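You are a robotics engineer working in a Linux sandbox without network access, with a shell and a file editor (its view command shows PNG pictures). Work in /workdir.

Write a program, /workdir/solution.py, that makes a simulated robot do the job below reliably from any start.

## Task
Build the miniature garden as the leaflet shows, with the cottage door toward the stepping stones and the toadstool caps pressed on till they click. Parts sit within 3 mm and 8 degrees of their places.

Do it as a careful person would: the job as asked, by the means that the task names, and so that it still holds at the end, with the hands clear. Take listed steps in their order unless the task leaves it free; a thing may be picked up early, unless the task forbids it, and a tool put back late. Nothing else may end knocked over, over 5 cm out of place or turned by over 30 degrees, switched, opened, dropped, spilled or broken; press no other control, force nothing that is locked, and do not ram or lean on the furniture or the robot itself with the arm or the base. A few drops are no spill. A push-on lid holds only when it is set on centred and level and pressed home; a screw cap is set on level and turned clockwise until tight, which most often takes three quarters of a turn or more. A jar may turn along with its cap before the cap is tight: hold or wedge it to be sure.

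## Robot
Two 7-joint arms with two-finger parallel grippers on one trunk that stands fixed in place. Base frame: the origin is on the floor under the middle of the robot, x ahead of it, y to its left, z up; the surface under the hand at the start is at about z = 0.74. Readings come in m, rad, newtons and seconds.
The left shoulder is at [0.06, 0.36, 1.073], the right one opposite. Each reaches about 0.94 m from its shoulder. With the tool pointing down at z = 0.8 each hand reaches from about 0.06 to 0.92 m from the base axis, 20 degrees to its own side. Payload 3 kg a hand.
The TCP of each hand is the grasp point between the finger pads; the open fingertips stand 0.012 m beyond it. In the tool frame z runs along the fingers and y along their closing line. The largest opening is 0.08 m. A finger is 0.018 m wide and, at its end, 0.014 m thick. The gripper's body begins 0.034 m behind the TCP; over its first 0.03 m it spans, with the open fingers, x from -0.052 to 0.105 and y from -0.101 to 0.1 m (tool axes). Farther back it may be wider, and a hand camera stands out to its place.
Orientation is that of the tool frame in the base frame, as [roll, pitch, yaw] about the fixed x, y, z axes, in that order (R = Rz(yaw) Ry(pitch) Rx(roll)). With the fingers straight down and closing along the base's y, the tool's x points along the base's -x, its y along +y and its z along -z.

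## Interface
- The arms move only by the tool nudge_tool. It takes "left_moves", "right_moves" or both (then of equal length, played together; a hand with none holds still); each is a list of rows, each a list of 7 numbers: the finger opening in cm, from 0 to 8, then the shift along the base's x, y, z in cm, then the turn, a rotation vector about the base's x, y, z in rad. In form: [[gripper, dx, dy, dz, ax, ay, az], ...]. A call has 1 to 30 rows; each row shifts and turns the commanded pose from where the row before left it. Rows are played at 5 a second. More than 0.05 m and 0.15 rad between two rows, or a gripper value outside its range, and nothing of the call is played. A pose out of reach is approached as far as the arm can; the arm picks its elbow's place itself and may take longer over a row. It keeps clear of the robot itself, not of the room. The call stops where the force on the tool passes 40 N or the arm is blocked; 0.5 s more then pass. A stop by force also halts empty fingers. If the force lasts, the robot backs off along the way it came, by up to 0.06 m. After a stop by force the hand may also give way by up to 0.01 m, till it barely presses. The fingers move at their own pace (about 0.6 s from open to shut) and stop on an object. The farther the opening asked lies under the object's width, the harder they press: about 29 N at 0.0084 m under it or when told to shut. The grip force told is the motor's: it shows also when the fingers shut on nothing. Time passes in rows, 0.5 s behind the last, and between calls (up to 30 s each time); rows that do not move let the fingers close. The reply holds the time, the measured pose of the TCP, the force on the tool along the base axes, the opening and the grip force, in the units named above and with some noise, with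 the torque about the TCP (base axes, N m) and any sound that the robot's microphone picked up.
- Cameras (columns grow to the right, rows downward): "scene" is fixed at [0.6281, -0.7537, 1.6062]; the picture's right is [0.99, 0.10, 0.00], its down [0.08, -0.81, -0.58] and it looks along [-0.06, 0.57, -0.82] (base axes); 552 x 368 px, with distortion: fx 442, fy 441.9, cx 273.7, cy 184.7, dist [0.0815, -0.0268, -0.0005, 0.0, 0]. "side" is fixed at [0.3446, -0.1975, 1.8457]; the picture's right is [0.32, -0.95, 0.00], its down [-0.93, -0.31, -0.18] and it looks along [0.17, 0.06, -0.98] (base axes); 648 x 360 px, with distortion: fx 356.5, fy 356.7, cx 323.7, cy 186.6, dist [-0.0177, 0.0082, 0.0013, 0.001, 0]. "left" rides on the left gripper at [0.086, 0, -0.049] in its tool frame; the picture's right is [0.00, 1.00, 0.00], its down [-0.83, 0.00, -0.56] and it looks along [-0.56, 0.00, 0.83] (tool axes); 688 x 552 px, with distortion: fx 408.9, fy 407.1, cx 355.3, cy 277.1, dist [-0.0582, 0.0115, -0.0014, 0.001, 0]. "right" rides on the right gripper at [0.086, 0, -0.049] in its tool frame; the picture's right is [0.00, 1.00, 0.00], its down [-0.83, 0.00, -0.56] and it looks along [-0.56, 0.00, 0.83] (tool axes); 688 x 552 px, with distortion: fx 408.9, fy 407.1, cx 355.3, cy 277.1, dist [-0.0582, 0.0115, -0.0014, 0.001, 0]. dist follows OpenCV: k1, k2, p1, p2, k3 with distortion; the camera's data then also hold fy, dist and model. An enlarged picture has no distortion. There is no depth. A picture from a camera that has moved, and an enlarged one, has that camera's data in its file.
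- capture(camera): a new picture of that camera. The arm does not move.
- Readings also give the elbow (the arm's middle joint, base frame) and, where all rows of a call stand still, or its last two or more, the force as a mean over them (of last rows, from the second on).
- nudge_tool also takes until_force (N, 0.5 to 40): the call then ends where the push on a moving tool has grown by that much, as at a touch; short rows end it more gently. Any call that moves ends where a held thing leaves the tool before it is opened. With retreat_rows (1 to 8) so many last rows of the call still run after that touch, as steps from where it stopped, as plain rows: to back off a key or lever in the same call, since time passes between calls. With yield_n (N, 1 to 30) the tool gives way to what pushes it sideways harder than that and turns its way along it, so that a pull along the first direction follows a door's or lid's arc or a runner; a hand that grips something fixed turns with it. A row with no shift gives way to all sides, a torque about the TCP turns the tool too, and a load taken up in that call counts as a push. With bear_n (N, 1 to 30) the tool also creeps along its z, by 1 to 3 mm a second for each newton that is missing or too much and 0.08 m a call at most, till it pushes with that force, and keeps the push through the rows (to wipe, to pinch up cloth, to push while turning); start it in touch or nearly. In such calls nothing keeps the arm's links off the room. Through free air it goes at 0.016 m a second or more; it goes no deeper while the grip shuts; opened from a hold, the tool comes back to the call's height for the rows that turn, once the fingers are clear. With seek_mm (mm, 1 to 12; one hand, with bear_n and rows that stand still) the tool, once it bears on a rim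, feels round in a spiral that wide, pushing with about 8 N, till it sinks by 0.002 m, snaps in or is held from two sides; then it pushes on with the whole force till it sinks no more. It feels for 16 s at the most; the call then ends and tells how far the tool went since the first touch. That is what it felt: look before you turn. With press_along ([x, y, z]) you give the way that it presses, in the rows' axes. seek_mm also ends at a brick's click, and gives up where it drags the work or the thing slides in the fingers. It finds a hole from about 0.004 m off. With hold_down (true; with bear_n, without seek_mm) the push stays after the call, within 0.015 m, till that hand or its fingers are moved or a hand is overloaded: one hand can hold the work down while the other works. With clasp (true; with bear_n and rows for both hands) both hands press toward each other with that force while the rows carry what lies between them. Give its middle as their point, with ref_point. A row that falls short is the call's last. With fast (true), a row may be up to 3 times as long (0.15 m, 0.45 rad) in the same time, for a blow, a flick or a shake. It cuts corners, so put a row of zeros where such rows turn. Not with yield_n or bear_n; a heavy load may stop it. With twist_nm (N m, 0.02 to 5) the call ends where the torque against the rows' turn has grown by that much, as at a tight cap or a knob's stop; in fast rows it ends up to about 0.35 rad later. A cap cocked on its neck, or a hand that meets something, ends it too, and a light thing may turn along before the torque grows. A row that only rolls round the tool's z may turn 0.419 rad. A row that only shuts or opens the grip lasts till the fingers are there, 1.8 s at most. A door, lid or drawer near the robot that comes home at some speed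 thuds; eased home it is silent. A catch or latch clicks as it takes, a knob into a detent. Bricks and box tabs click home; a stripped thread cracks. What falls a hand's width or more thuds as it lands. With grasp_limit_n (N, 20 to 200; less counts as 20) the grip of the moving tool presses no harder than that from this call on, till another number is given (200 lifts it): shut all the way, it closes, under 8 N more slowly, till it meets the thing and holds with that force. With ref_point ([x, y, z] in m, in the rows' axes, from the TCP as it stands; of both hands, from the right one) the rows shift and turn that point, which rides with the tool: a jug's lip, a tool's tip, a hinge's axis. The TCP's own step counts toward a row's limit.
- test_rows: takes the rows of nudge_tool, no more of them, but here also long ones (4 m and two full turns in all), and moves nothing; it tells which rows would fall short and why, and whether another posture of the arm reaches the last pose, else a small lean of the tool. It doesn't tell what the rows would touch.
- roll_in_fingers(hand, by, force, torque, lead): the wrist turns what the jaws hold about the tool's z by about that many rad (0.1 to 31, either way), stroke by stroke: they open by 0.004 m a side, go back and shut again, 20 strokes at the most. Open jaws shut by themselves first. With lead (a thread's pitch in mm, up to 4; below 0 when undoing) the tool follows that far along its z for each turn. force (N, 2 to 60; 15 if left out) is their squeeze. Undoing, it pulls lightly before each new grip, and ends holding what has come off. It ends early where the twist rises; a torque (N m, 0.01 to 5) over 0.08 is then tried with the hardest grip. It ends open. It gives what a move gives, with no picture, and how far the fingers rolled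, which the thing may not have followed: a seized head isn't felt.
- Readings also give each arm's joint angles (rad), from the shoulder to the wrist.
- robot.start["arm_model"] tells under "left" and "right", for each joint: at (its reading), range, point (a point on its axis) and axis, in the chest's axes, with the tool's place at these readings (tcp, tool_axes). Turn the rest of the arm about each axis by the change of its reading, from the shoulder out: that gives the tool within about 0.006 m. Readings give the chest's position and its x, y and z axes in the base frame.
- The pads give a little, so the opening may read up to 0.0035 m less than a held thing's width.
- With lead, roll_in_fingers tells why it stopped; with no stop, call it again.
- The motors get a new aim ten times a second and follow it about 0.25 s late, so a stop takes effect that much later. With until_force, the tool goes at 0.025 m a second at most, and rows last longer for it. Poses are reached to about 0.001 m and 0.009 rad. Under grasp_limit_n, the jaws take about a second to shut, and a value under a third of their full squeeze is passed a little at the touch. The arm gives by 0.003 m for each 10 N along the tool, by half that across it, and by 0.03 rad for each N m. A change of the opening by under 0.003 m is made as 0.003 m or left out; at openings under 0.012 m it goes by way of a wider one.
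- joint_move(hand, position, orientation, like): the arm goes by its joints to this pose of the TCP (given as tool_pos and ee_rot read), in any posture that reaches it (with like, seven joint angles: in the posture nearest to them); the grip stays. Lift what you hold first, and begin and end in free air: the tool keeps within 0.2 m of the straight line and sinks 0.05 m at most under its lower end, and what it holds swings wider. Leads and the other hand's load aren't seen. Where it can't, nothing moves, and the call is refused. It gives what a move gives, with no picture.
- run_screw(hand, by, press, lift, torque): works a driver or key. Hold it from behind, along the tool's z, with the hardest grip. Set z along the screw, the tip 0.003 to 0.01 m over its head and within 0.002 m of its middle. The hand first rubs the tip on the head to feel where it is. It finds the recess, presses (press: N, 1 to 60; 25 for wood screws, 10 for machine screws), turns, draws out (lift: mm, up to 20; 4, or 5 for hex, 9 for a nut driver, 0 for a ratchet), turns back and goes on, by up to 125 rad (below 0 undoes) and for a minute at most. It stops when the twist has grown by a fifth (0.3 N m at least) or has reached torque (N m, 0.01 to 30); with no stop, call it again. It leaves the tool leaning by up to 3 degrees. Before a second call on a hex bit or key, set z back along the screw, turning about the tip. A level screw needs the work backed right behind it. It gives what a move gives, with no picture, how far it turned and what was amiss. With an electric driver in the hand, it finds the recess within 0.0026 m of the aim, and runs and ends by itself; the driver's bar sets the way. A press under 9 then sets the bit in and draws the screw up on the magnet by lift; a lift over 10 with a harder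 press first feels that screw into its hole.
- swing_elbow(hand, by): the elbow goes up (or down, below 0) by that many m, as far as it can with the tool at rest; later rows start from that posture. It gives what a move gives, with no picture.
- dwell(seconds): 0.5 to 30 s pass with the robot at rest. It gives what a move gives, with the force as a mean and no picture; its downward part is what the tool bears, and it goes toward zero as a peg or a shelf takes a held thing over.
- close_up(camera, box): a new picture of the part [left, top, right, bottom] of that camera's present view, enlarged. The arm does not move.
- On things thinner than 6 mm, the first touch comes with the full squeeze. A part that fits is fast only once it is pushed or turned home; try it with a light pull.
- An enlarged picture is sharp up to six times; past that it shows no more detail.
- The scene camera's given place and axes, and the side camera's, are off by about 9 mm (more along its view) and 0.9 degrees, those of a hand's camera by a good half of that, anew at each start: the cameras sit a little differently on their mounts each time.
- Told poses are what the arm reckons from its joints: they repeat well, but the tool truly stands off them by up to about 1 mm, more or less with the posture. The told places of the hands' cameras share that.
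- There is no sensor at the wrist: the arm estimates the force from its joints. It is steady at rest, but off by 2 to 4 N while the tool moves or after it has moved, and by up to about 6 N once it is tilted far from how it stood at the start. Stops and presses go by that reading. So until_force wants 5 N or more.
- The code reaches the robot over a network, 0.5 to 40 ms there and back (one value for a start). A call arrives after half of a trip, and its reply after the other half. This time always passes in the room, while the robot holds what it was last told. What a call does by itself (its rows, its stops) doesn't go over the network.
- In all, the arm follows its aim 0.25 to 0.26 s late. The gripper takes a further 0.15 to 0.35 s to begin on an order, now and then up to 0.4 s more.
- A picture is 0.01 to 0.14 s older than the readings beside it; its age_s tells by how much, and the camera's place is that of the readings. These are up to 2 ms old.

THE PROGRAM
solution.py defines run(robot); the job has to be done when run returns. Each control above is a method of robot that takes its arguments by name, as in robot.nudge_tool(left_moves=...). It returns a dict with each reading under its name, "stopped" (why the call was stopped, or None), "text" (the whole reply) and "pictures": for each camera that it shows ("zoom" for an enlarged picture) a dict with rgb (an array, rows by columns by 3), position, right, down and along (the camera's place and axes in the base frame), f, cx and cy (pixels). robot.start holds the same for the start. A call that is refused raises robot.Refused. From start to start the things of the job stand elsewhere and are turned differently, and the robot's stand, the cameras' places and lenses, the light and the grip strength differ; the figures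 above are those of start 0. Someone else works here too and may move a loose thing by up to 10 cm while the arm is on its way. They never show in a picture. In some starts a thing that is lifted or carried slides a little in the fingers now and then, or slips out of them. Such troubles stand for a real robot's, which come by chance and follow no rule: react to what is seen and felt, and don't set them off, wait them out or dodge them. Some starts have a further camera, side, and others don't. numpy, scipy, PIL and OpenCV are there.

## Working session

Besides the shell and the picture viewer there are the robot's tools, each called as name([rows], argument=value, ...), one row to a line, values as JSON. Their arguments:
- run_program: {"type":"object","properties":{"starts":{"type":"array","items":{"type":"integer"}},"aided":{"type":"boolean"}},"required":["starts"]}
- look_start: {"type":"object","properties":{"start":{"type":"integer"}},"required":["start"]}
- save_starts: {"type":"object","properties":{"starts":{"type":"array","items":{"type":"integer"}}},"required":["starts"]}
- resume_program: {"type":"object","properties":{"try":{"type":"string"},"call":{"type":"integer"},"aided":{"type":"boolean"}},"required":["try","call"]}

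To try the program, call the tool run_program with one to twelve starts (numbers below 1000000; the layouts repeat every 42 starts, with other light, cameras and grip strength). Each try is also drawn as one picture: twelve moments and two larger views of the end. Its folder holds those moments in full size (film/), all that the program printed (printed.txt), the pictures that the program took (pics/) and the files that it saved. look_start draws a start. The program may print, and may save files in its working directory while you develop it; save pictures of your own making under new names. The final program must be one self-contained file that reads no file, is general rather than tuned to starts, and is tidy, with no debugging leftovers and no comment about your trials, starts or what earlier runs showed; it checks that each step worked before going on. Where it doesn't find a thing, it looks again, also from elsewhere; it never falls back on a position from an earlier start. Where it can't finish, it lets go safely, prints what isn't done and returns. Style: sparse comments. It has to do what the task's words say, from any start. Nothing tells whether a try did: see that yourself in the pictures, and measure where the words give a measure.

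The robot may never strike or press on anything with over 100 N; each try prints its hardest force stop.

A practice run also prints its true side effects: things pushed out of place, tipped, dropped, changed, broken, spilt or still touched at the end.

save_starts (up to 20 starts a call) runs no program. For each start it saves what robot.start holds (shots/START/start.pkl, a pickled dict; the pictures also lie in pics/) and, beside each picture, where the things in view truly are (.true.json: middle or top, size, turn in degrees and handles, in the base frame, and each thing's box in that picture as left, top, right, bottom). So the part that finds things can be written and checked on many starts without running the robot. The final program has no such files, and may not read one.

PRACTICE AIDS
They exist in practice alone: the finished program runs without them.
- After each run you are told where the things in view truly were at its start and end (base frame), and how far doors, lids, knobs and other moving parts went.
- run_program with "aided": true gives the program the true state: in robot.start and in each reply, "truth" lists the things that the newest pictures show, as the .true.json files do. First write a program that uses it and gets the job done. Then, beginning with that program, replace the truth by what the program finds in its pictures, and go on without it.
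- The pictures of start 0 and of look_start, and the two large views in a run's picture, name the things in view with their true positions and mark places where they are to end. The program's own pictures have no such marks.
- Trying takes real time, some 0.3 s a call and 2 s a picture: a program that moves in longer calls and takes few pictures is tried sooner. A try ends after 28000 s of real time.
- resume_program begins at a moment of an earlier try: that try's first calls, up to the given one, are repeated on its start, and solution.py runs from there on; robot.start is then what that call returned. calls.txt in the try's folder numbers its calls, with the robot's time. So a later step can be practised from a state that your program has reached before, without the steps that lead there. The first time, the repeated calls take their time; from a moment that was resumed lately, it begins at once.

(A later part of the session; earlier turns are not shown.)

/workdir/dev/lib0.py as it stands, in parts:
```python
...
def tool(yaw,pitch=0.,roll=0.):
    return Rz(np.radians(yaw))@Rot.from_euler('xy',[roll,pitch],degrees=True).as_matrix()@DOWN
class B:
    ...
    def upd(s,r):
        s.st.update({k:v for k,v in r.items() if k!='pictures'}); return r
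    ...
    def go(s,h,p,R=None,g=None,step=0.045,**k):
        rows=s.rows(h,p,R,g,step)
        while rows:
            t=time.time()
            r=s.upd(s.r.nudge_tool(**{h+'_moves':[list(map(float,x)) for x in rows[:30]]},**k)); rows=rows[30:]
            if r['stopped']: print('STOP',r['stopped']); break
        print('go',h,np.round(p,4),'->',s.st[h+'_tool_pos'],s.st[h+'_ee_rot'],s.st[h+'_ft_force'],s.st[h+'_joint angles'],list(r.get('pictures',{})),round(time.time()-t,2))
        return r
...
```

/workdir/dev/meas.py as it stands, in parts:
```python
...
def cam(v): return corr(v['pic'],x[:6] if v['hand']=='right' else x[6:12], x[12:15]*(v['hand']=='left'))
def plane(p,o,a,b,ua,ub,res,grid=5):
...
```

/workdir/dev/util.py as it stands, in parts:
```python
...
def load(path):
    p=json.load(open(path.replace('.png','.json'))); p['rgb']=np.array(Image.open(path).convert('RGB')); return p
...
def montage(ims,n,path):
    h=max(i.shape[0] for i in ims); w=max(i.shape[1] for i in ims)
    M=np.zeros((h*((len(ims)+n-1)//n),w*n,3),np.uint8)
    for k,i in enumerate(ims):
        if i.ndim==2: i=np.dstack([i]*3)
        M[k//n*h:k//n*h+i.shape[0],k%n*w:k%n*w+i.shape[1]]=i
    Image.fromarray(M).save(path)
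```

View /tmp/m.png

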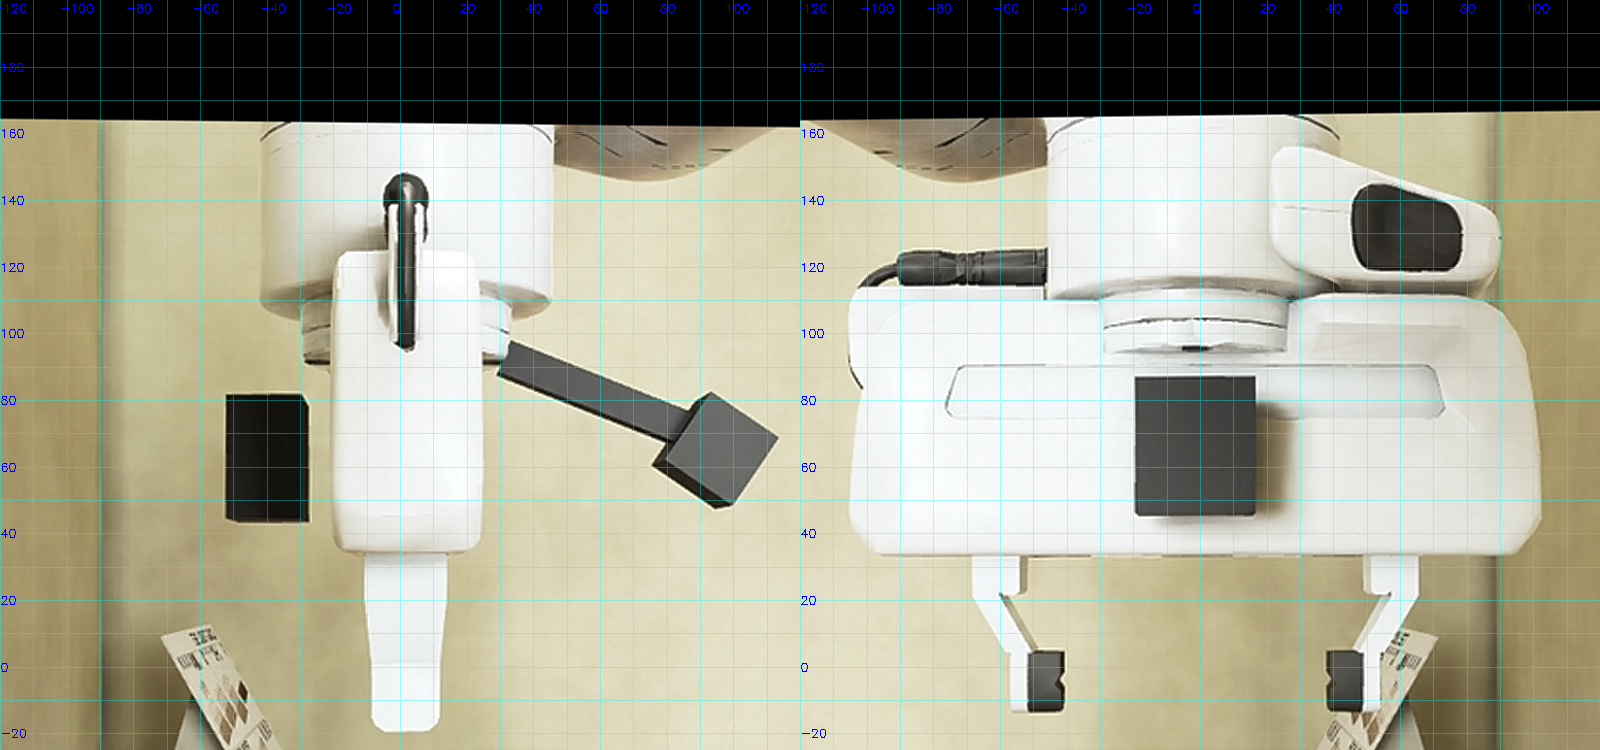

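```bash
mkdir -p /workdir/src; cd /workdir/src; cat > a_geom.py <<'EOF'
"""Builds the miniature garden. All lengths are in mm; poses are 4 x 4 matrices in the robot's base frame."""
import itertools

import cv2
import numpy as np
from scipy.ndimage import map_coordinates
from scipy.optimize import least_squares
from scipy.spatial import ConvexHull
from scipy.spatial.transform import Rotation

rad, deg, norm = np.radians, np.degrees, np.linalg.norm
UP = np.array([0.0, 0.0, 1.0])


# ---------------------------------------------------------------- geometry

def turn(vector):
    return Rotation.from_rotvec(np.array(vector, float)).as_matrix()


def turn_of(matrix):
    return Rotation.from_matrix(matrix[:3, :3]).as_rotvec()


def pose(place=(0, 0, 0), rot=None, yaw=0.0):
    T = np.eye(4)
    T[:3, :3] = turn(UP * yaw) if rot is None else rot
    T[:3, 3] = place
    return T


def inv(T):
    return pose(-T[:3, :3].T @ T[:3, 3], T[:3, :3].T)


def carry(T, points):
    return np.asarray(points, float) @ T[:3, :3].T + T[:3, 3]


def shifted(T, by):
    return pose(T[:3, 3] + by, T[:3, :3])


def twisted(T, twist, about):
    R = turn(twist[3:])
    return pose(about + R @ (T[:3, 3] - about) + twist[:3], R @ T[:3, :3])


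def yaw_of(T):
    return np.arctan2(T[1, 0] - T[0, 1], T[0, 0] + T[1, 1])


def tilt_of(T):
    return np.arccos(np.clip(T[2, 2], -1, 1))


def wrap(angle, period=2 * np.pi):
    return (angle + period / 2) % period - period / 2


def unit(v):
    return v / np.maximum(norm(v, axis=-1, keepdims=True), 1e-12)


class Solid:
    """A convex body of one material."""

    def __init__(self, points, material):
        self.points, self.material = np.array(points, float), material
        hull = ConvexHull(self.points)
        eq = hull.equations
        self.planes = eq[np.unique(eq.round(4), axis=0, return_index=True)[1]]
        a, k = np.nonzero(hull.neighbors > np.arange(len(eq))[:, None])
        b = hull.neighbors[a, k]
        ends = np.c_[hull.simplices[a, (k + 1) % 3], hull.simplices[a, (k + 2) % 3]]
        bent = (eq[a, :3] * eq[b, :3]).sum(1) < 0.99999
        self.ends, self.sides = ends[bent], np.stack([eq[a[bent]], eq[b[bent]]], 1)


class Shape:
    """A rigid thing made of convex solids."""

    def __init__(self, solids):
        self.solids = solids
        self.points = np.vstack([s.points for s in solids])
        self.low, self.high = self.points.min(0), self.points.max(0)
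        self.middle = (self.low + self.high) / 2
        self.radius = norm(self.points - self.middle, axis=1).max()
        self.planes = np.vstack([s.planes for s in solids])
        self.first = np.cumsum([0] + [len(s.planes) for s in solids[:-1]])
        offsets = np.cumsum([0] + [len(s.points) for s in solids[:-1]])
        self.ends = np.vstack([s.ends + o for s, o in zip(solids, offsets)])
        self.sides = np.vstack([s.sides for s in solids])
        self.materials = np.array([s.material for s in solids])

    def cast(self, origin, rays):
        """Depth, solid and normal where unit rays first meet the shape."""
        depth, solid, normal = np.full(len(rays), np.inf), np.full(len(rays), -1), np.zeros((len(rays), 3))
        near = np.nonzero(norm(np.cross(rays, self.middle - origin), axis=1) < self.radius)[0]
        if len(near):
            slope = rays[near] @ self.planes[:, :3].T
            t = -(self.planes[:, :3] @ origin + self.planes[:, 3]) / np.where(abs(slope) < 1e-9, 1e-9, slope)
            entry = np.where(slope < -1e-9, t, -np.inf)
            enter = np.maximum.reduceat(entry, self.first, axis=1)
            leave = np.minimum.reduceat(np.where(slope < -1e-9, np.inf, t), self.first, axis=1)
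            enter[(enter > leave) | (enter < 0)] = np.inf
            depth[near] = enter.min(1)
            met = np.isfinite(depth[near])
            solid[near[met]] = enter[met].argmin(1)
            normal[near[met]] = self.planes[(entry[met] == depth[near[met], None]).argmax(1), :3]
        return depth, solid, normal

    def distance(self, points):
        """A lower bound of the points' distances from the shape, negative inside."""
        return np.maximum.reduceat(points @ self.planes[:, :3].T + self.planes[:, 3], self.first, axis=1).min(1)


def box(xs, ys, zs, material):
    return Solid(list(itertools.product(xs, ys, zs)), material)


def pm(half, middle=0.0):
    return middle - half, middle + half


def ring(r, z, n=32, phase=0.0):
    a = phase + np.arange(n) * 2 * np.pi / n
    return np.c_[r * np.cos(a), r * np.sin(a), np.full(n, z)]


def lathe(profile, material, n=32, phase=0.0):
    return Solid(np.vstack([ring(r, z, n, phase) for r, z in profile]), material)


def square(profile, material):
    return lathe([(w / np.sqrt(2), z) for w, z in profile], material, 4, np.pi / 4)


def prism(outline, span, axis, material):
    return Solid([np.insert(np.array(p, float), axis, s) for p in outline for s in span], material)
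EOF
cat > c_view.py <<'EOF'


# ---------------------------------------------------------------- pictures

class View:
    """A picture without distortion, with the pose of its camera."""

    def __init__(self, picture, mount=np.eye(4)):
        self.rgb, self.f = np.ascontiguousarray(picture["rgb"]), float(picture["f"])
        self.centre = np.array([picture["cx"], picture["cy"]], float)
        self.size = np.array(self.rgb.shape[1::-1])
        self.valid = np.ones(self.rgb.shape[:2], bool)
        if picture.get("dist") is not None:
            lens = [np.array([[self.f, 0, self.centre[0]], [0, fy, self.centre[1]], [0, 0, 1]])
                    for fy in (picture.get("fy", self.f), self.f)]
            u, v = cv2.initUndistortRectifyMap(lens[0], np.array(picture["dist"], float), None, lens[1],
                                               tuple(map(int, self.size)), cv2.CV_32FC1)
            self.rgb = cv2.remap(self.rgb, u, v, cv2.INTER_CUBIC, borderMode=cv2.BORDER_REPLICATE)
            self.valid = (u > 0) & (v > 0) & (u < self.size[0] - 1) & (v < self.size[1] - 1)
        axes = np.array([picture["right"], picture["down"], picture["along"]], float).T
        self.told = pose(np.array(picture["position"]) * 1000, Rotation.from_matrix(axes).as_matrix())
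        self.T = self.told @ mount
        self.blockers = []

    @property
    def eye(self):
        return self.T[:3, 3]

    def project(self, points):
        p = carry(inv(self.T), points)
        return p[..., :2] / np.maximum(p[..., 2:], 1.0) * self.f + self.centre

    def rays(self, pixels):
        p = (np.asarray(pixels, float) - self.centre) / self.f
        return unit(np.concatenate([p, np.ones_like(p[..., :1])], -1) @ self.T[:3, :3].T)

    def on_level(self, pixels, z):
        d = self.rays(pixels)
        return self.eye + d * (z - self.eye[2]) / np.minimum(d[..., 2:], -1e-3)

    def inside(self, pixels, margin=2):
        return ((pixels > margin) & (pixels < self.size - 1 - margin)).all(-1)

    def sample(self, image, pixels):
        q = pixels.astype(np.float32)
        return cv2.remap(image, q[..., 0], q[..., 1], cv2.INTER_LINEAR, borderMode=cv2.BORDER_REPLICATE)

    def unhidden(self, points, others=()):
        rays, far = unit(points - self.eye), norm(points - self.eye, axis=1)
        seen = np.ones(len(points), bool)
        for shape, T in [*self.blockers, *others]:
            seen &= shape.cast(carry(inv(T), self.eye), rays @ T[:3, :3])[0] > far - 0.5
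        return seen


def along_edges(a, b, spacing):
    """Evenly spread points on the segments a-b: their segments and fractions."""
    length = norm(b - a, axis=1)
    total = np.cumsum(length)
    at = np.arange(spacing / 2, total[-1], spacing)
    k = np.searchsorted(total, at)
    return k, 1 - (total[k] - at) / length[k]


def outline(shape, eye, spacing):
    """Points and tangents of the edges of a shape that show from the eye."""
    front = shape.sides[..., :3] @ eye + shape.sides[..., 3] > 0
    sharp = (shape.sides[:, 0, :3] * shape.sides[:, 1, :3]).sum(1) < 0.75
    ends = shape.ends[(front[:, 0] != front[:, 1]) | (front.all(1) & sharp)]
    k, part = along_edges(shape.points[ends[:, 0]], shape.points[ends[:, 1]], spacing)
    a, b = shape.points[ends[k, 0]], shape.points[ends[k, 1]]
    points, tangents = a + (b - a) * part[:, None], unit(b - a)
    across = np.cross(unit(points - eye), tangents)
    far = norm(points - eye, axis=1)
    (d0, s0, n0), (d1, s1, n1) = [shape.cast(eye, unit(points + e * unit(across) - eye)) for e in (0.1, -0.1)]
    d0, d1 = np.minimum(d0 - far, 1e3), np.minimum(d1 - far, 1e3)
    differ = (shape.materials[s0] != shape.materials[s1]) | ((n0 * n1).sum(1) < 0.75) | (abs(d0 - d1) > 5)
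    keep = differ & (abs(np.minimum(d0, d1)) < 3) & (norm(across, axis=1) > 0.3)
    rim = (s0 < 0) | (s1 < 0)
    return points[keep], tangents[keep], rim[keep], (ends[k][keep], part[keep])


class Edges:
    """How strongly a picture changes across the edges of a model, at a range of offsets from them."""
    STEPS = 20

    def __init__(self, view, T, local, tangents, reach, others=(), colour=None):
        points, tangents = carry(T, local), tangents @ T[:3, :3].T
        pixels = view.project(points)
        way = unit(view.project(points + 0.1 * tangents) - pixels)
        self.scale = view.f / np.median(carry(inv(view.T), points)[:, 2])
        self.step = max(reach * self.scale / self.STEPS, 0.35)
        self.offsets = np.arange(-self.STEPS, self.STEPS + 1) * self.step
        self.keep = keep = view.inside(pixels, 3) & view.unhidden(points, others)
        self.view, self.local, self.pixels, way = view, local[keep], pixels[keep], way[keep]
        self.normals = np.c_[-way[:, 1], way[:, 0]]
        self.strength = np.zeros((len(way), len(self.offsets)))
        if not keep.any():
            return
        image = cv2.GaussianBlur(view.rgb.astype(np.float32), (0, 0), max(0.6, 0.7 * self.step))
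        grid = self.pixels[:, None] + self.offsets[:, None] * self.normals[:, None]
        slide = max(1.0, 0.3 * self.scale) * way[:, None]
        profile = sum(view.sample(image, grid + s * slide) for s in (-1, 0, 1)) / 3
        change = np.gradient(profile, axis=1) * max(1.0, 1.0 / self.step)
        if colour is None:
            self.strength = norm(change, axis=2)
        else:
            self.strength = np.maximum((change * colour[keep, None]).sum(2), 0)

    def matches(self, reach):
        """For each point the offset of the best edge within reach, and its weight."""
        s, reach = self.strength, max(reach * self.scale, 1.5)
        peak = np.zeros_like(s)
        peak[:, 1:-1] = s[:, 1:-1] * ((s[:, 1:-1] >= s[:, :-2]) & (s[:, 1:-1] > s[:, 2:]))
        k = (np.sqrt(peak) * np.exp(-(self.offsets / reach) ** 2) * (abs(self.offsets) <= reach)).argmax(1)
        rows, k = np.arange(len(s)), np.clip(k, 1, s.shape[1] - 2)
        a, b, c = s[rows, k - 1], s[rows, k], s[rows, k + 1]
        offset = self.offsets[k] + self.step * np.clip(0.5 * (a - c) / np.minimum(a - 2 * b + c, -1e-6), -0.5, 0.5)
        weight = np.clip(peak[rows, k] / 8 - 0.2, 0, 1) * (abs(offset) <= reach)
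        return offset, weight

    def jacobian(self, T, about):
        """Pixels across each edge per unit of twist of the model."""
        points = carry(T, self.local)
        p = carry(inv(self.view.T), points)
        g = np.c_[self.normals, -(self.normals * p[:, :2]).sum(1) / p[:, 2]] * self.view.f / p[:, 2:]
        g = g @ self.view.T[:3, :3].T
        return np.c_[g, np.cross(points - about, g)]
EOF
cd ../dev; cat > parts0.py <<'EOF'
import sys
exec(open('/workdir/src/a_geom.py').read()); exec(open('/workdir/src/c_view.py').read())
import pickle
from util import montage
np.set_printoptions(precision=2,suppress=True,linewidth=200)
V=pickle.load(open('/workdir/runs/004_start0/views.pkl','rb'))
x,zb=pickle.load(open('cal0.pkl','rb'))
def mk(v):
    y=x[:6] if v['hand']=='right' else x[6:12]
    w=View(v['pic'],pose(y[:3]*1000,turn(y[3:]).T)); w.T=shifted(w.T,x[12:15]*1000*(v['hand']=='left')); return w
def bridge(p):
    L,W,h,px,py,pw,z0,z1,r,e,d0,d1,dw,q=p
    rail=lambda x: z1-(z1-z0)*(x/27)**2
    deck=lambda x: d1-(d1-d0)*(x/33)**2
    S=[box(pm(L),pm(W),(0.5,h),'blue')]
    xs=np.linspace(-33,33,10)
    S+=[prism([(a,deck(a)),(b,deck(b)),(a,deck(a)-2.6),(b,deck(b)-2.6)],pm(dw),1,'plank') for a,b in zip(xs,xs[1:])]
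    xs=np.linspace(-e,e,7)
    for y in (-py,py):
        S+=[box(pm(pw,x),pm(pw,y),(deck(x)-1,rail(x)),'wood') for x in (-px,-q,q,px)]
        S+=[Solid([(x,y+u,rail(x)+v) for x in (a,b) for u,v,_ in ring(r,0,10)],'wood') for a,b in zip(xs,xs[1:])]
    return S
def fence(p):
    L,W,h,pitch,pw,pt,z1,z2,r0,r1,rh,rt=p
    S=[box(pm(L),pm(W),(0.5,h),'foot')]
    S+=[prism([(x-pw,h),(x+pw,h),(x-pw,z1),(x+pw,z1),(x,z2)],pm(pt),1,'white') for x in (np.arange(6)-2.5)*pitch]
    return S+[box(pm(2.5*pitch),pm(rt),pm(rh,z),'white') for z in (r0,r1)]
def roof(p):
    L,W,z0,z1,z2,hw=p
    zs=z2-(z2-z1)*hw/W
    g=[(-W,z0),(W,z0),(-W,z1),(W,z1),(0,z2)]
    return [prism(g,s,0,'tile') for s in((-L,-hw),(hw,L))]+[prism([(s*W,z0),(s*W,z1),(s*hw,z0),(s*hw,zs)],pm(hw),0,'tile') for s in(-1,1)]+[box(pm(19.5),pm(15.5),(0,z0),'tile')]
def cottage(p):
    L,W,H,t,h,dx,dw,dz,dz2,wx,ww,wz0,wz1=p
    S=[box(pm(L),pm(W),(0.5,h),'grey')]
    for s in(-1,1): S+=[box(pm(L),(s*W,s*(W-t)),(h,H),'cream'),box((s*L,s*(L-t)),pm(W),(h,H),'cream'),box((s*L,s*(L+.5)),pm(ww),(wz0,wz1),'yellow')]
    S+=[prism([(dx-dw,h),(dx+dw,h)]+[(dx+dw*np.cos(a),dz+(dz2-dz)*np.sin(a)) for a in np.linspace(0,np.pi,7)],(-W-.6,-W),1,'door'),box(pm(ww,wx),(-W-.5,-W),(wz0,wz1),'yellow')]
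    return S
M={
'cap':([0.685,-0.36,0],[16,8.5,14.5,12,11,15.3,6,17.5,18.3],lambda p:[lathe([(p[0],0.3),(p[0],p[1]),(p[2],12),(p[4],15.3),(p[6],17.5),(.5,p[8])],'red')]),
'stem':([0.58,-0.369,0],[8,8,8.5,14,6,28,3,33,1.7,35],lambda p:[lathe([(p[0],.5),(p[0],p[1])],'cream'),lathe([(p[0],p[1]),(p[2],p[3]),(p[4],p[5])],'cream'),lathe([(p[6],p[5]),(p[6],p[7]),(p[8],p[9])],'cream')]),
'trunk':([0.574,0.054,0],[8,8,7,30,3.8,66,2.5,68],lambda p:[lathe([(p[0],.5),(p[0],8),(p[2],p[3])],'bark'),lathe([(p[4],p[3]),(p[4],p[5]),(p[6],p[7])],'bark')]),
'lamp':([0.674,0.113,-114],[8,8,3,13,44,13,58,15,3,66],lambda p:[lathe([(p[0],.5),(p[0],p[1]),(p[2],p[3])],'black'),lathe([(p[2],p[3]),(p[2],p[4])],'black'),square([(p[5],p[4]),(p[5],p[6])],'yellow'),square([(p[7],p[6]),(p[8],p[9])],'black')]),
'chimney':([0.383,-0.009,2],[11,29,14,38],lambda p:[square([(p[0],.5),(p[0],p[1])],'grey'),square([(p[2],p[1]),(p[2],p[3])],'stone')]),
'top':([0.746,0.041,179],[19,8,11,20,42],lambda p:[lathe([(p[0],0),(p[0],p[1]),(p[2],p[3])],'fir',12),lathe([(p[2],p[3]),(.2,p[4])],'fir',12)]),
'tier':([0.819,0.229,-128],[26,8,11,24,4.3],lambda p:[lathe([(p[0],0),(p[0],p[1])],'fir',12),Solid(np.vstack([ring(p[0],p[1],12),ring(p[2],p[3],24)]),'fir'),lathe([(p[4],p[3]-1),(p[4],p[3]+.02)],'black')]),
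'roof':([0.576,0.155,115],[27,25,7,10,31,6],roof),
'cottage':([0.629,0.252,-146],[24,20,52,4,9,-10,7,25,29,11,6,20,32],cottage),
'bridge':([0.746,-0.201,96],[33,13,8,27,11.5,1.5,28,34.5,1.5,28.5,12,21,13,9],bridge),
'fence':([0.765,-0.311,-11],[28,6,6,9.4,3,2,32,36,12,26,1.7,1],fence),
}
def draw(v,T,pts,w=None):
    im=v.rgb.copy()
    for q in v.project(carry(T,pts)): cv2.circle(im,(int(q[0]*8),int(q[1]*8)),8,(255,0,255),-1,cv2.LINE_AA,3)
    return im[::-1,::-1][:,70:620]
if __name__=='__main__':
  ims=[]
  for n in sys.argv[1:]:
    c,p0,fn=M[n]; p0=np.array(p0,float); p=p0.copy(); vs=[mk(v) for v in V if v['name']==n]
    ps=np.array([c[0]*1000,c[1]*1000,740.3,c[2]]); ps0=ps.copy(); sh=np.zeros((len(vs),2))
    for reach in (3,2,2,1.5,1,1,.7,.5,.5,.4):
        S=Shape(fn(p)); T=pose(ps[:3],yaw=rad(ps[3])); J=[];r=[];w=[]
        dP=[(np.vstack([s.points for s in fn(p+1e-3*np.eye(len(p))[i])])-S.points)/1e-3 for i in range(len(p))]
        for vi,v in enumerate(vs):
            pts,tg,rim,(en,fr)=outline(S,carry(inv(T),v.eye),.7); E=Edges(v,T,pts,tg,reach*1.2); o,ww=E.matches(reach); j=E.jacobian(T,ps[:3])
            en,fr=en[E.keep],fr[E.keep][:,None]
            jp=np.array([(((d[en[:,0]]*(1-fr)+d[en[:,1]]*fr)@T[:3,:3].T)*j[:,:3]).sum(1) for d in dP]).T
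            js=np.zeros((len(o),2*len(vs))); js[:,2*vi:2*vi+2]=-E.normals*E.scale
            J.append(np.c_[j[:,:3],j[:,5]*np.pi/180,jp,js]/E.scale); r.append(o/E.scale); w.append(ww)
        J=np.vstack(J); r=np.concatenate(r); w=np.concatenate(w); d=np.zeros(J.shape[1])
        pr=np.r_[0.01,0.01,30,.1,np.full(len(p),.3 if reach<2 else 300),np.full(sh.size,30)]; cur=np.r_[ps-ps0,p-p0,sh.ravel()]
        for _ in range(6):
            ww=w/(1+((r-J@d)/(reach/4))**2); d=np.linalg.solve(J.T@(J*ww[:,None])+np.diag(pr),J.T@(ww*r)-pr*cur)
        ps+=d[:4]; p+=d[4:4+len(p)]; ds=d[4+len(p):].reshape(-1,2); sh+=ds
        for v,s_ in zip(vs,ds): v.T=shifted(v.T,v.T[:3,:2]@s_)
    print(n,ps,p,'shift',sh.ravel(),'inl',(w*(abs(r)<.2)>0).mean())
    S=Shape(fn(p)); T=pose(ps[:3],yaw=rad(ps[3]))
    ims+=[draw(v,T,outline(S,carry(inv(T),v.eye),.7)[0]) for v in vs[1:] if n in('bridge','fence','roof','cottage') or v is vs[2]]
  montage(ims,4,'/tmp/m.png')
EOF
time python3 parts0.py cap stem trunk lamp chimney top tier roof cottage bridge fence
```

```text
cap [ 683.79 -359.74  740.27    0.13] [16.03  7.95 13.69 12.    9.87 15.3   6.   17.5  18.3 ] shift [ 0.04 -0.04 -0.03  0.02 -0.02  0.02] inl 0.7006651884700665
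stem [ 579.74 -368.79  740.25    0.07] [ 8.06  7.92  8.46 13.53  6.01 26.79  3.01 32.28  1.77 33.85] shift [ 0.09 -0.09 -0.08  0.02 -0.07  0.05] inl 0.9243421052631579
trunk [572.82  54.44 740.27   0.  ] [ 7.94  8.    7.48 29.35  3.98 65.14  2.48 67.17] shift [ 0.03  0.05 -0.01  0.09 -0.08 -0.07] inl 0.9313471502590673
lamp [ 673.13  112.84  740.28 -113.92] [ 7.93  7.91  2.92 13.04 43.51 12.54 57.03 14.86  2.75 65.02] shift [-0.07 -0.11 -0.05  0.16  0.08 -0.12] inl 0.9402173913043478
chimney [382.71  -9.71 740.28   2.58] [10.63 28.23 13.96 36.75] shift [-0.04 -0.01  0.03  0.04 -0.01 -0.02] inl 0.8810289389067524
top [745.36  41.07 740.26 178.82] [19.61  7.48 10.38 19.43 40.89] shift [-0.03  0.02  0.05  0.06 -0.04 -0.02] inl 0.6612612612612613
tier [ 817.34  229.62  740.24 -127.45] [26.72  7.94 12.   22.92  4.52] shift [-0.05  0.08  0.09  0.09 -0.13 -0.05] inl 0.7971230158730159
roof [574.84 155.06 740.29 115.11] [26.9  24.98  6.2  10.02 29.92  5.76] shift [ 0.02  0.01 -0.05  0.11 -0.05 -0.11] inl 0.9551484523057486
cottage [ 627.45  251.75  740.29 -145.95] [23.84 19.79 52.91  3.59 11.45 -9.96  6.95 25.42 29.16 10.85  6.04 20.02 32.09] shift [ 0.05 -0.05 -0.08  0.1  -0.   -0.09] inl 0.76124775044991
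bridge [ 745.04 -201.05  740.06   96.51] [33.07 13.06  7.01 25.98 11.5   1.43 26.33 32.89  1.54 28.31 10.35 19.78 12.99  9.04] shift [ 0.05 -0.12 -0.23 -0.   -0.01  0.32] inl 0.9174727932285369
fence [ 764.11 -310.83  740.28  -11.05] [28.03  6.06  6.38  9.6   3.    1.9  32.39 36.36 13.81 26.84  1.52  0.89] shift [ 0.26 -0.07 -0.2  -0.02 -0.13  0.06] inl 0.9525951557093426
real	0m8.936s
user	0m11.396s
sys	0m0.808s
```

View /tmp/m.png

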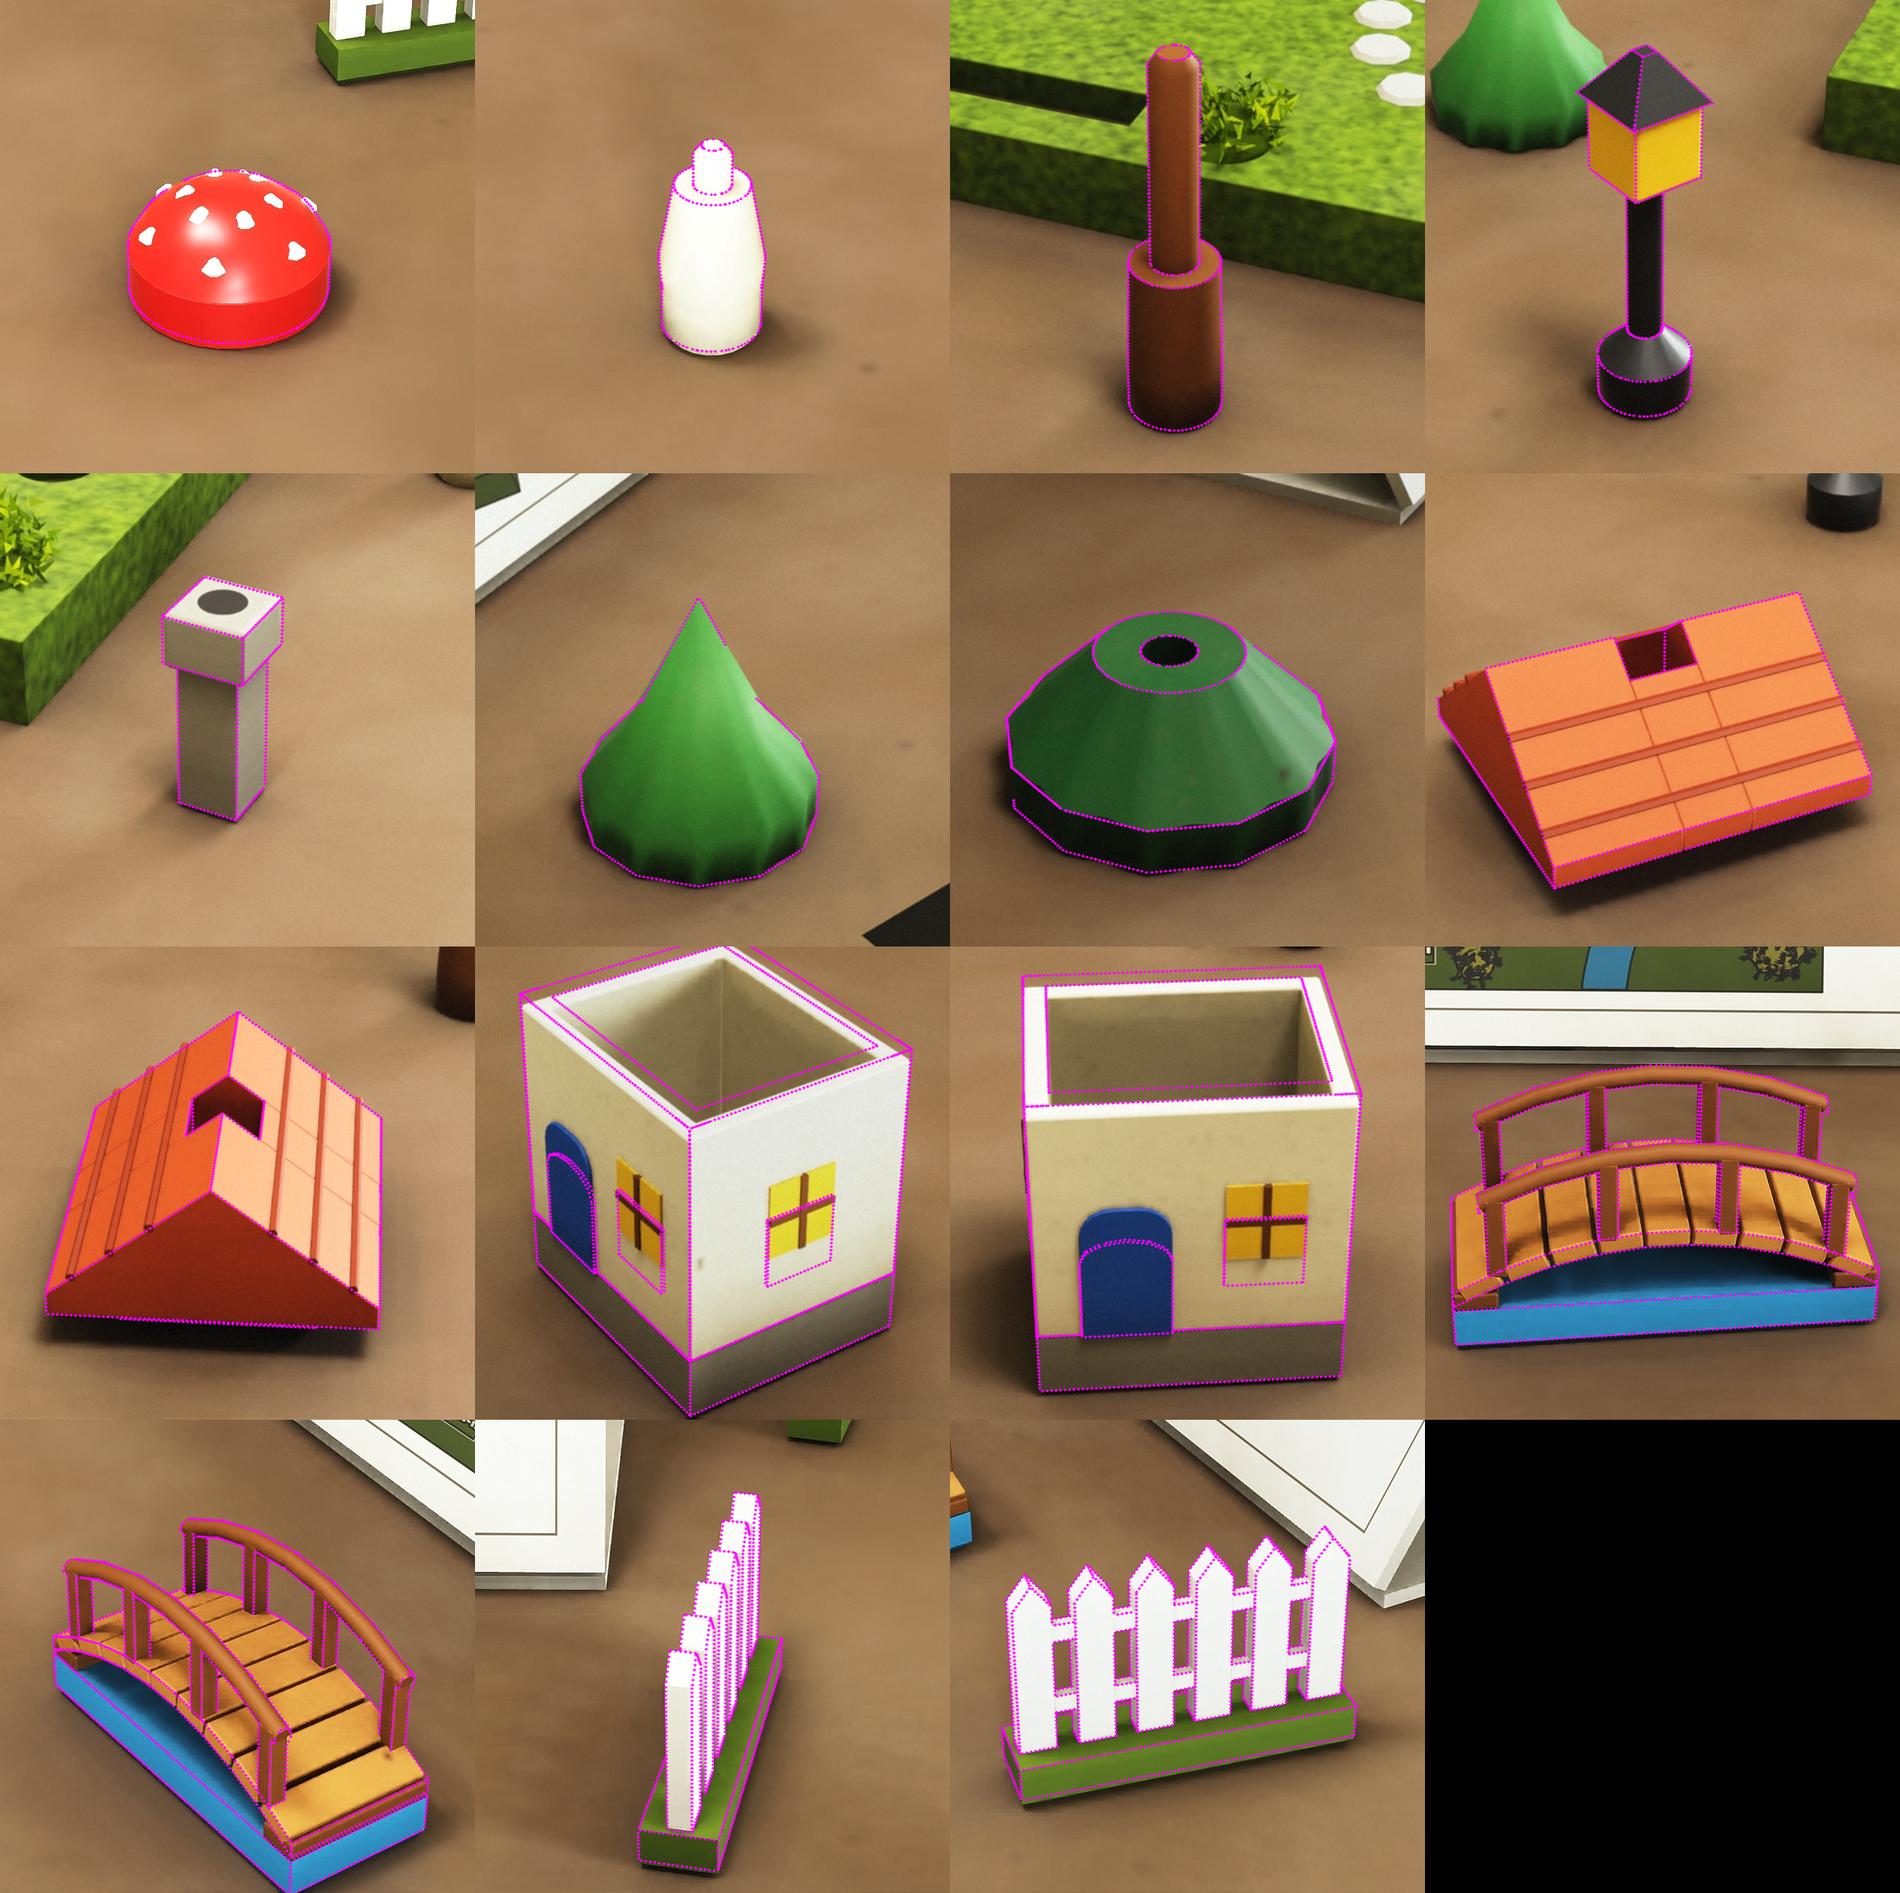

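```bash
cd /workdir/dev; python3 - <<'EOF'
s=open('parts0.py').read()
s=s.replace('(0.5,h)','(1,h)').replace(',.5),',',1),').replace('740.3','739.3')
s=s.replace("[16,8.5,14.5,12,11,15.3,6,17.5,18.3],lambda p:[lathe([(p[0],0.3),(p[0],p[1]),(p[2],12),(p[4],15.3),(p[6],17.5),(.5,p[8])],'red')]","[16,9,14.3,11.2,6,18.5,0.01],lambda p:[lathe([(p[0],p[6]),(p[0],p[1]),(p[2],12),(p[3],15.3),(p[4],17.5),(.5,p[5])],'red')]")
s=s.replace("[8,8,8.5,14,6,28,3,33,1.7,35]","[8,9,8.5,14.5,6,28,3,33.2,1.7,35]")
s=s.replace("[8,8,3,13,44,13,58,15,3,66]","[8,9,3,14,44.5,12.5,58,15,3,66]")
s=s.replace("[24,20,52,4,9,-10,7,25,29,11,6,20,32]","[24,20,52,4,12.5,-10,7,31,35.5,11,6,26,38]")
s=s.replace("[27,25,7,10,31,6]","[27,25,7,11,31,5.8]").replace("[33,13,8,27,11.5,1.5,28,34.5,1.5,28.5,12,21,13,9]","[33,13,8,26,11.5,1.5,27.2,33.8,1.5,28.3,11.2,20.7,13,9]").replace("[28,6,6,9.4,3,2,32,36,12,26,1.7,1]","[28,6,7.4,9.6,3,2,33.4,37.3,14.8,27.8,1.5,1]")
s=s.replace("M={","""def star(prof,mat):
    R=[(ring(o,z,12),ring(i,z,12,np.pi/12),z) for o,i,z in prof]
    return [Solid([q for o,i,z in R for q in (o[k],i[k],i[k-1],(0,0,z))],mat) for k in range(12)]
M={""")
import re
s=re.sub(r"'top':.*\n","'top':([0.746,0.041,179],[20,18.5,8.3,10.5,20.4,42,10.2,19.9,18.4],lambda p:star([(p[7],p[8],0),(p[0],p[1],p[2]),(p[3],p[6],p[4])],'fir')+[lathe([(p[3],p[4]),(.1,p[5])],'fir',24)]),\n",s)
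s=re.sub(r"'tier':.*\n","'tier':([0.819,0.229,-127.5],[27,25.3,9,12,24,4.5],lambda p:star([(p[0],p[1],0),(p[0],p[1],p[2]),(p[3],p[3],p[4])],'fir')+[lathe([(p[5],p[4]-1),(p[5],p[4]+.02)],'black')]),\n",s)
s=s.replace("for v in vs[1:] if n in('bridge','fence','roof','cottage') or v is vs[2]]","for v in vs[1:2] if n in('cap','top','tier','cottage')]")
open('parts0.py','w').write(s)
EOF
python3 parts0.py cap stem trunk lamp chimney top tier roof cottage bridge fence
python3 - <<'EOF'
from meas import *
from util import montage
import numpy as np
B=[v for v in V if v['name']=='base']
yaw=np.radians(-172.15); c=np.array([0.5635,-0.0775,0.7393]); ex=np.array([np.cos(yaw),np.sin(yaw),0]); ey=np.array([-ex[1],ex[0],0]); ez=np.array([0,0,1.])
T=[v for v in V if v['name']=='trunk']; C=[v for v in V if v['name']=='chimney']
ims=[plane(cam(T[2]),c-ey*0.085,ex,ez,(-120,-60),(-10,30),.1), plane(cam(T[2]),c-ey*0.0595,ex,ez,(-120,-60),(-10,30),.1), plane(cam(C[1]),c+ex*0.130,ey,ez,(-100,-40),(-10,30),.1)]
from PIL import Image
a=np.array(Image.open('/tmp/m.png')); b=np.hstack(ims); M=np.zeros((a.shape[0]+b.shape[0],a.shape[1],3),np.uint8); M[:a.shape[0]]=a; M[a.shape[0]:,:b.shape[1]]=b; Image.fromarray(M).save('/tmp/m.png')
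EOF
```

```text
cap [ 683.81 -359.65  739.29    0.11] [16.03  8.76 14.16 11.06  6.   18.5   0.12] shift [ 0.09 -0.03 -0.07  0.02 -0.03 -0.  ] inl 0.9393939393939394
stem [ 579.77 -368.78  739.28   -0.04] [ 8.03  8.8   8.47 14.22  6.02 27.72  3.02 32.92  1.81 34.73] shift [ 0.1  -0.08 -0.07 -0.01 -0.09  0.04] inl 0.9446254071661238
trunk [572.81  54.43 739.28  -0.02] [ 7.96  8.    7.48 30.19  3.99 65.82  2.49 68.06] shift [ 0.02  0.04 -0.02  0.11 -0.09 -0.08] inl 0.9416342412451362
lamp [ 673.15  112.84  739.28 -113.9 ] [ 7.95  8.92  2.92 14.03 44.48 12.53 58.02 14.85  2.79 65.98] shift [-0.07 -0.12 -0.05  0.16  0.09 -0.12] inl 0.9092542677448338
chimney [382.74  -9.73 739.33   2.58] [10.62 29.12 13.97 37.6 ] shift [-0.04  0.01  0.02  0.01  0.   -0.05] inl 0.8260869565217391
top [745.54  40.93 739.29 178.78] [19.66 18.61  8.28 10.43 19.96 41.66 10.2  19.65 18.49] shift [-0.05  0.01  0.01  0.09 -0.02 -0.1 ] inl 0.8421052631578947
tier [ 817.44  229.59  739.3  -127.58] [26.88 25.13  8.74 12.01 23.74  4.52] shift [-0.08  0.07  0.08  0.06 -0.08 -0.09] inl 0.9245147375988497
roof [574.84 155.06 739.3  115.11] [26.9  24.98  7.18 11.   30.9   5.75] shift [ 0.02  0.01 -0.06  0.11 -0.05 -0.11] inl 0.9428032683846638
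cottage [ 627.66  251.66  739.47 -145.9 ] [23.93 19.94 51.3   3.57 12.11 -9.99  6.93 31.47 35.72 10.94  6.   25.68 38.7 ] shift [-0.03 -0.01 -0.15  0.01  0.1  -0.22] inl 0.9582966226138032
bridge [ 745.15 -200.99  739.22   96.52] [33.05 13.02  7.58 25.97 11.5   1.43 26.97 33.54  1.55 28.31 10.98 20.41 13.    9.06] shift [ 0.1  -0.06 -0.2  -0.12 -0.05  0.22] inl 0.9266444377083964
fence [ 764.08 -310.84  739.23  -11.05] [28.01  6.04  7.51  9.59  3.    1.91 33.54 37.45 14.98 28.    1.51  0.9 ] shift [ 0.24 -0.08 -0.23 -0.02 -0.12  0.13] inl 0.9726832641770401
```

View /tmp/m.png

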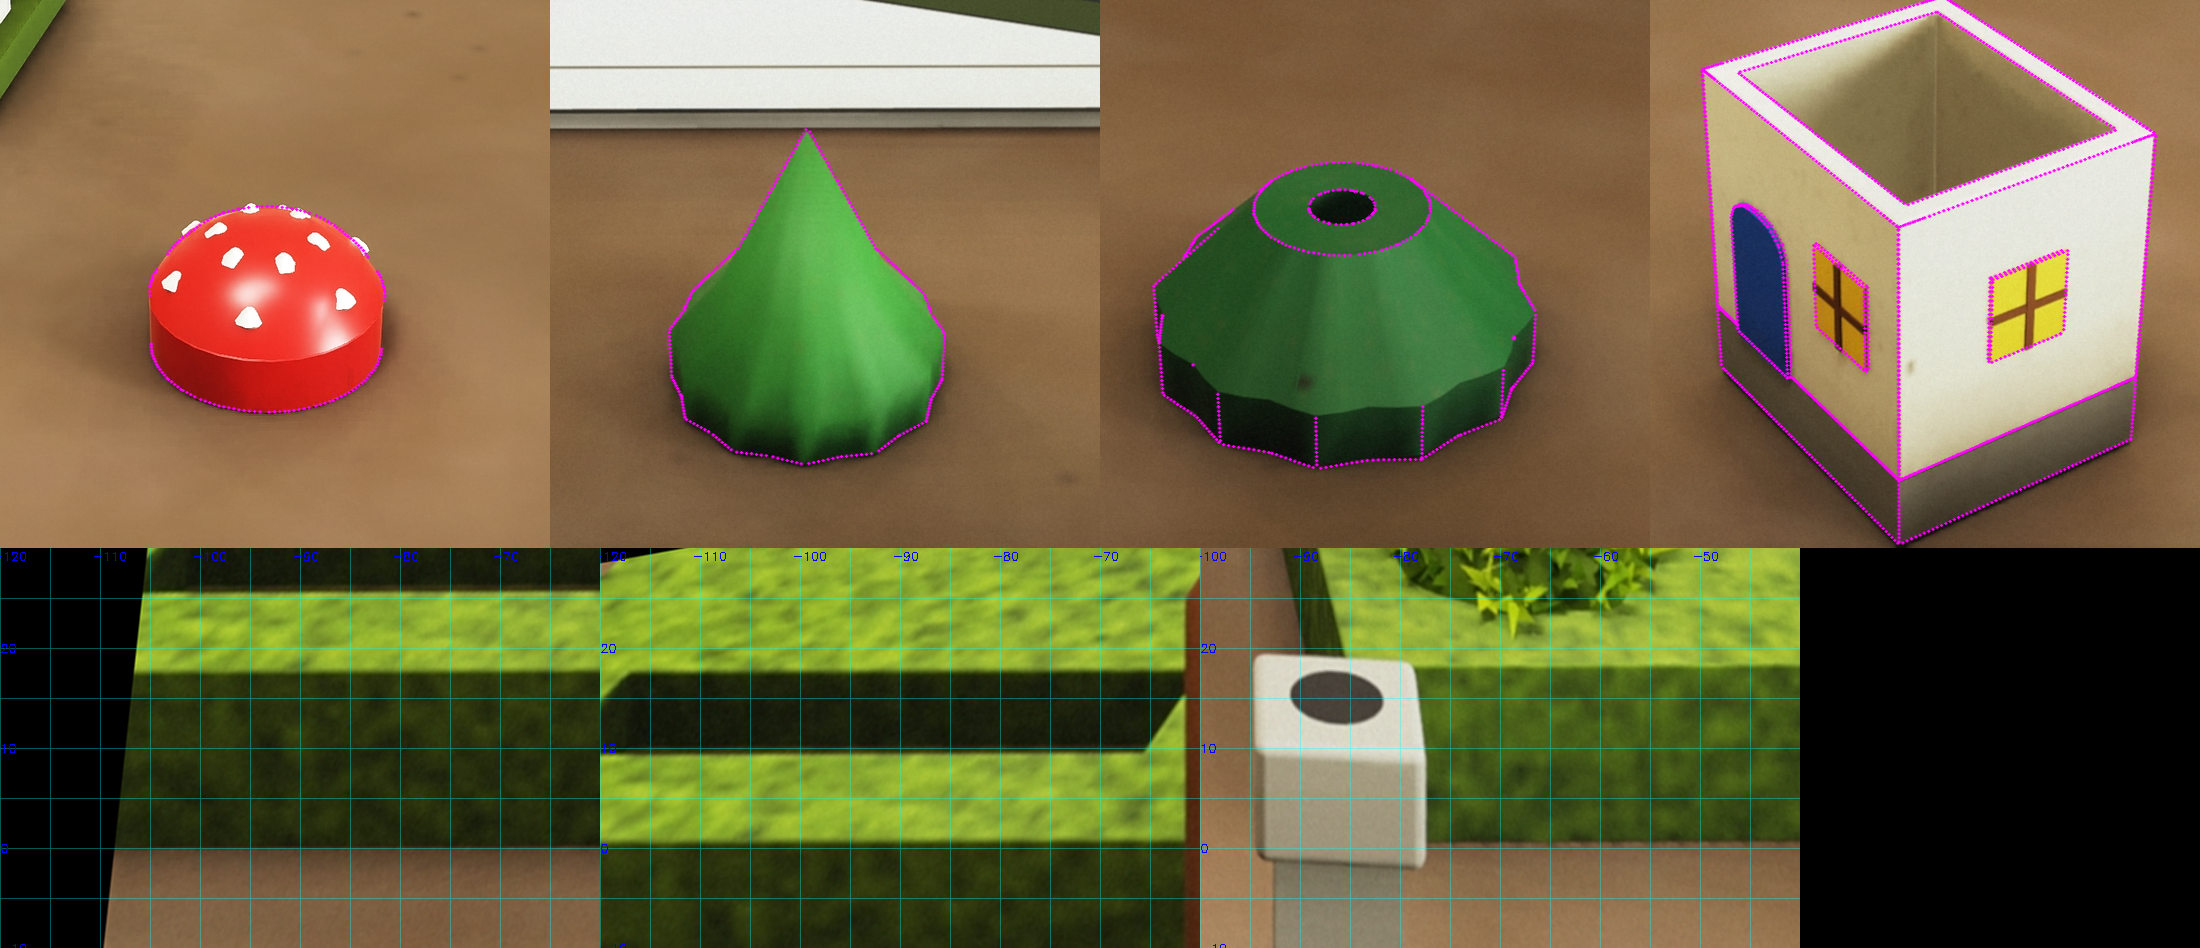

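```bash
cd /workdir; cat dev/lib0.py > solution.py; cat >> solution.py <<'EOF'
def run(robot):
    b=B(robot); rng=np.random.default_rng(0); h='right'
    b.go('left',[0.45,0.4,1.08],tool(0))
    def err(p,R):
        p0,R0=b.pose(h); return np.r_[(p-p0)*100,Rot.from_matrix(R@R0.T).as_rotvec()]
    def f(e): return '[%5.1f %5.1f %5.1f |%3.0f %3.0f %3.0f]'%(*(e[:3]*10),*(e[3:]*1000))
    def rows(rs,**k): return b.upd(robot.nudge_tool(right_moves=[[8,*map(float,x)] for x in rs],**k))
    import io,contextlib
    for i in range(15):
        p=np.array([rng.uniform(.42,.74),rng.uniform(-.25,.08),.86]); R=tool(rng.uniform(-70,120),rng.uniform(-15,10))
        with contextlib.redirect_stdout(io.StringIO()): b.go(h,p+[0,0,.04],R); b.go(h,p,R,step=0.01)
        out=[f(err(p,R))]
        bump=[np.array([0,0,.6,0,0,0]),np.array([.25,.25,.6,.012,.012,.015]),None][i%3]
        for k in range(3):
            e=err(p,R)
            if bump is None:
                z=np.array([0,0,.6,0,0,0]); w=np.array([.25,.25,0,.012,.012,.015])
                rows([e+z+w,0*w,-w,0*w,-z/2,-z/2])
            else: rows([e+bump,0*bump,-bump/2,-bump/2])
            out.append(f(err(p,R)))
        rows([[0,0,-.15,0,0,0]]*2,until_force=6); out.append('d3'+f(err(p-[0,0,.003],R)))
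        rows([[0,0,-.2,0,0,0]]*5,until_force=6); out.append('d13'+f(err(p-[0,0,.013],R)))
        print(i%3,*out)
EOF
```

```text
(no output)
```

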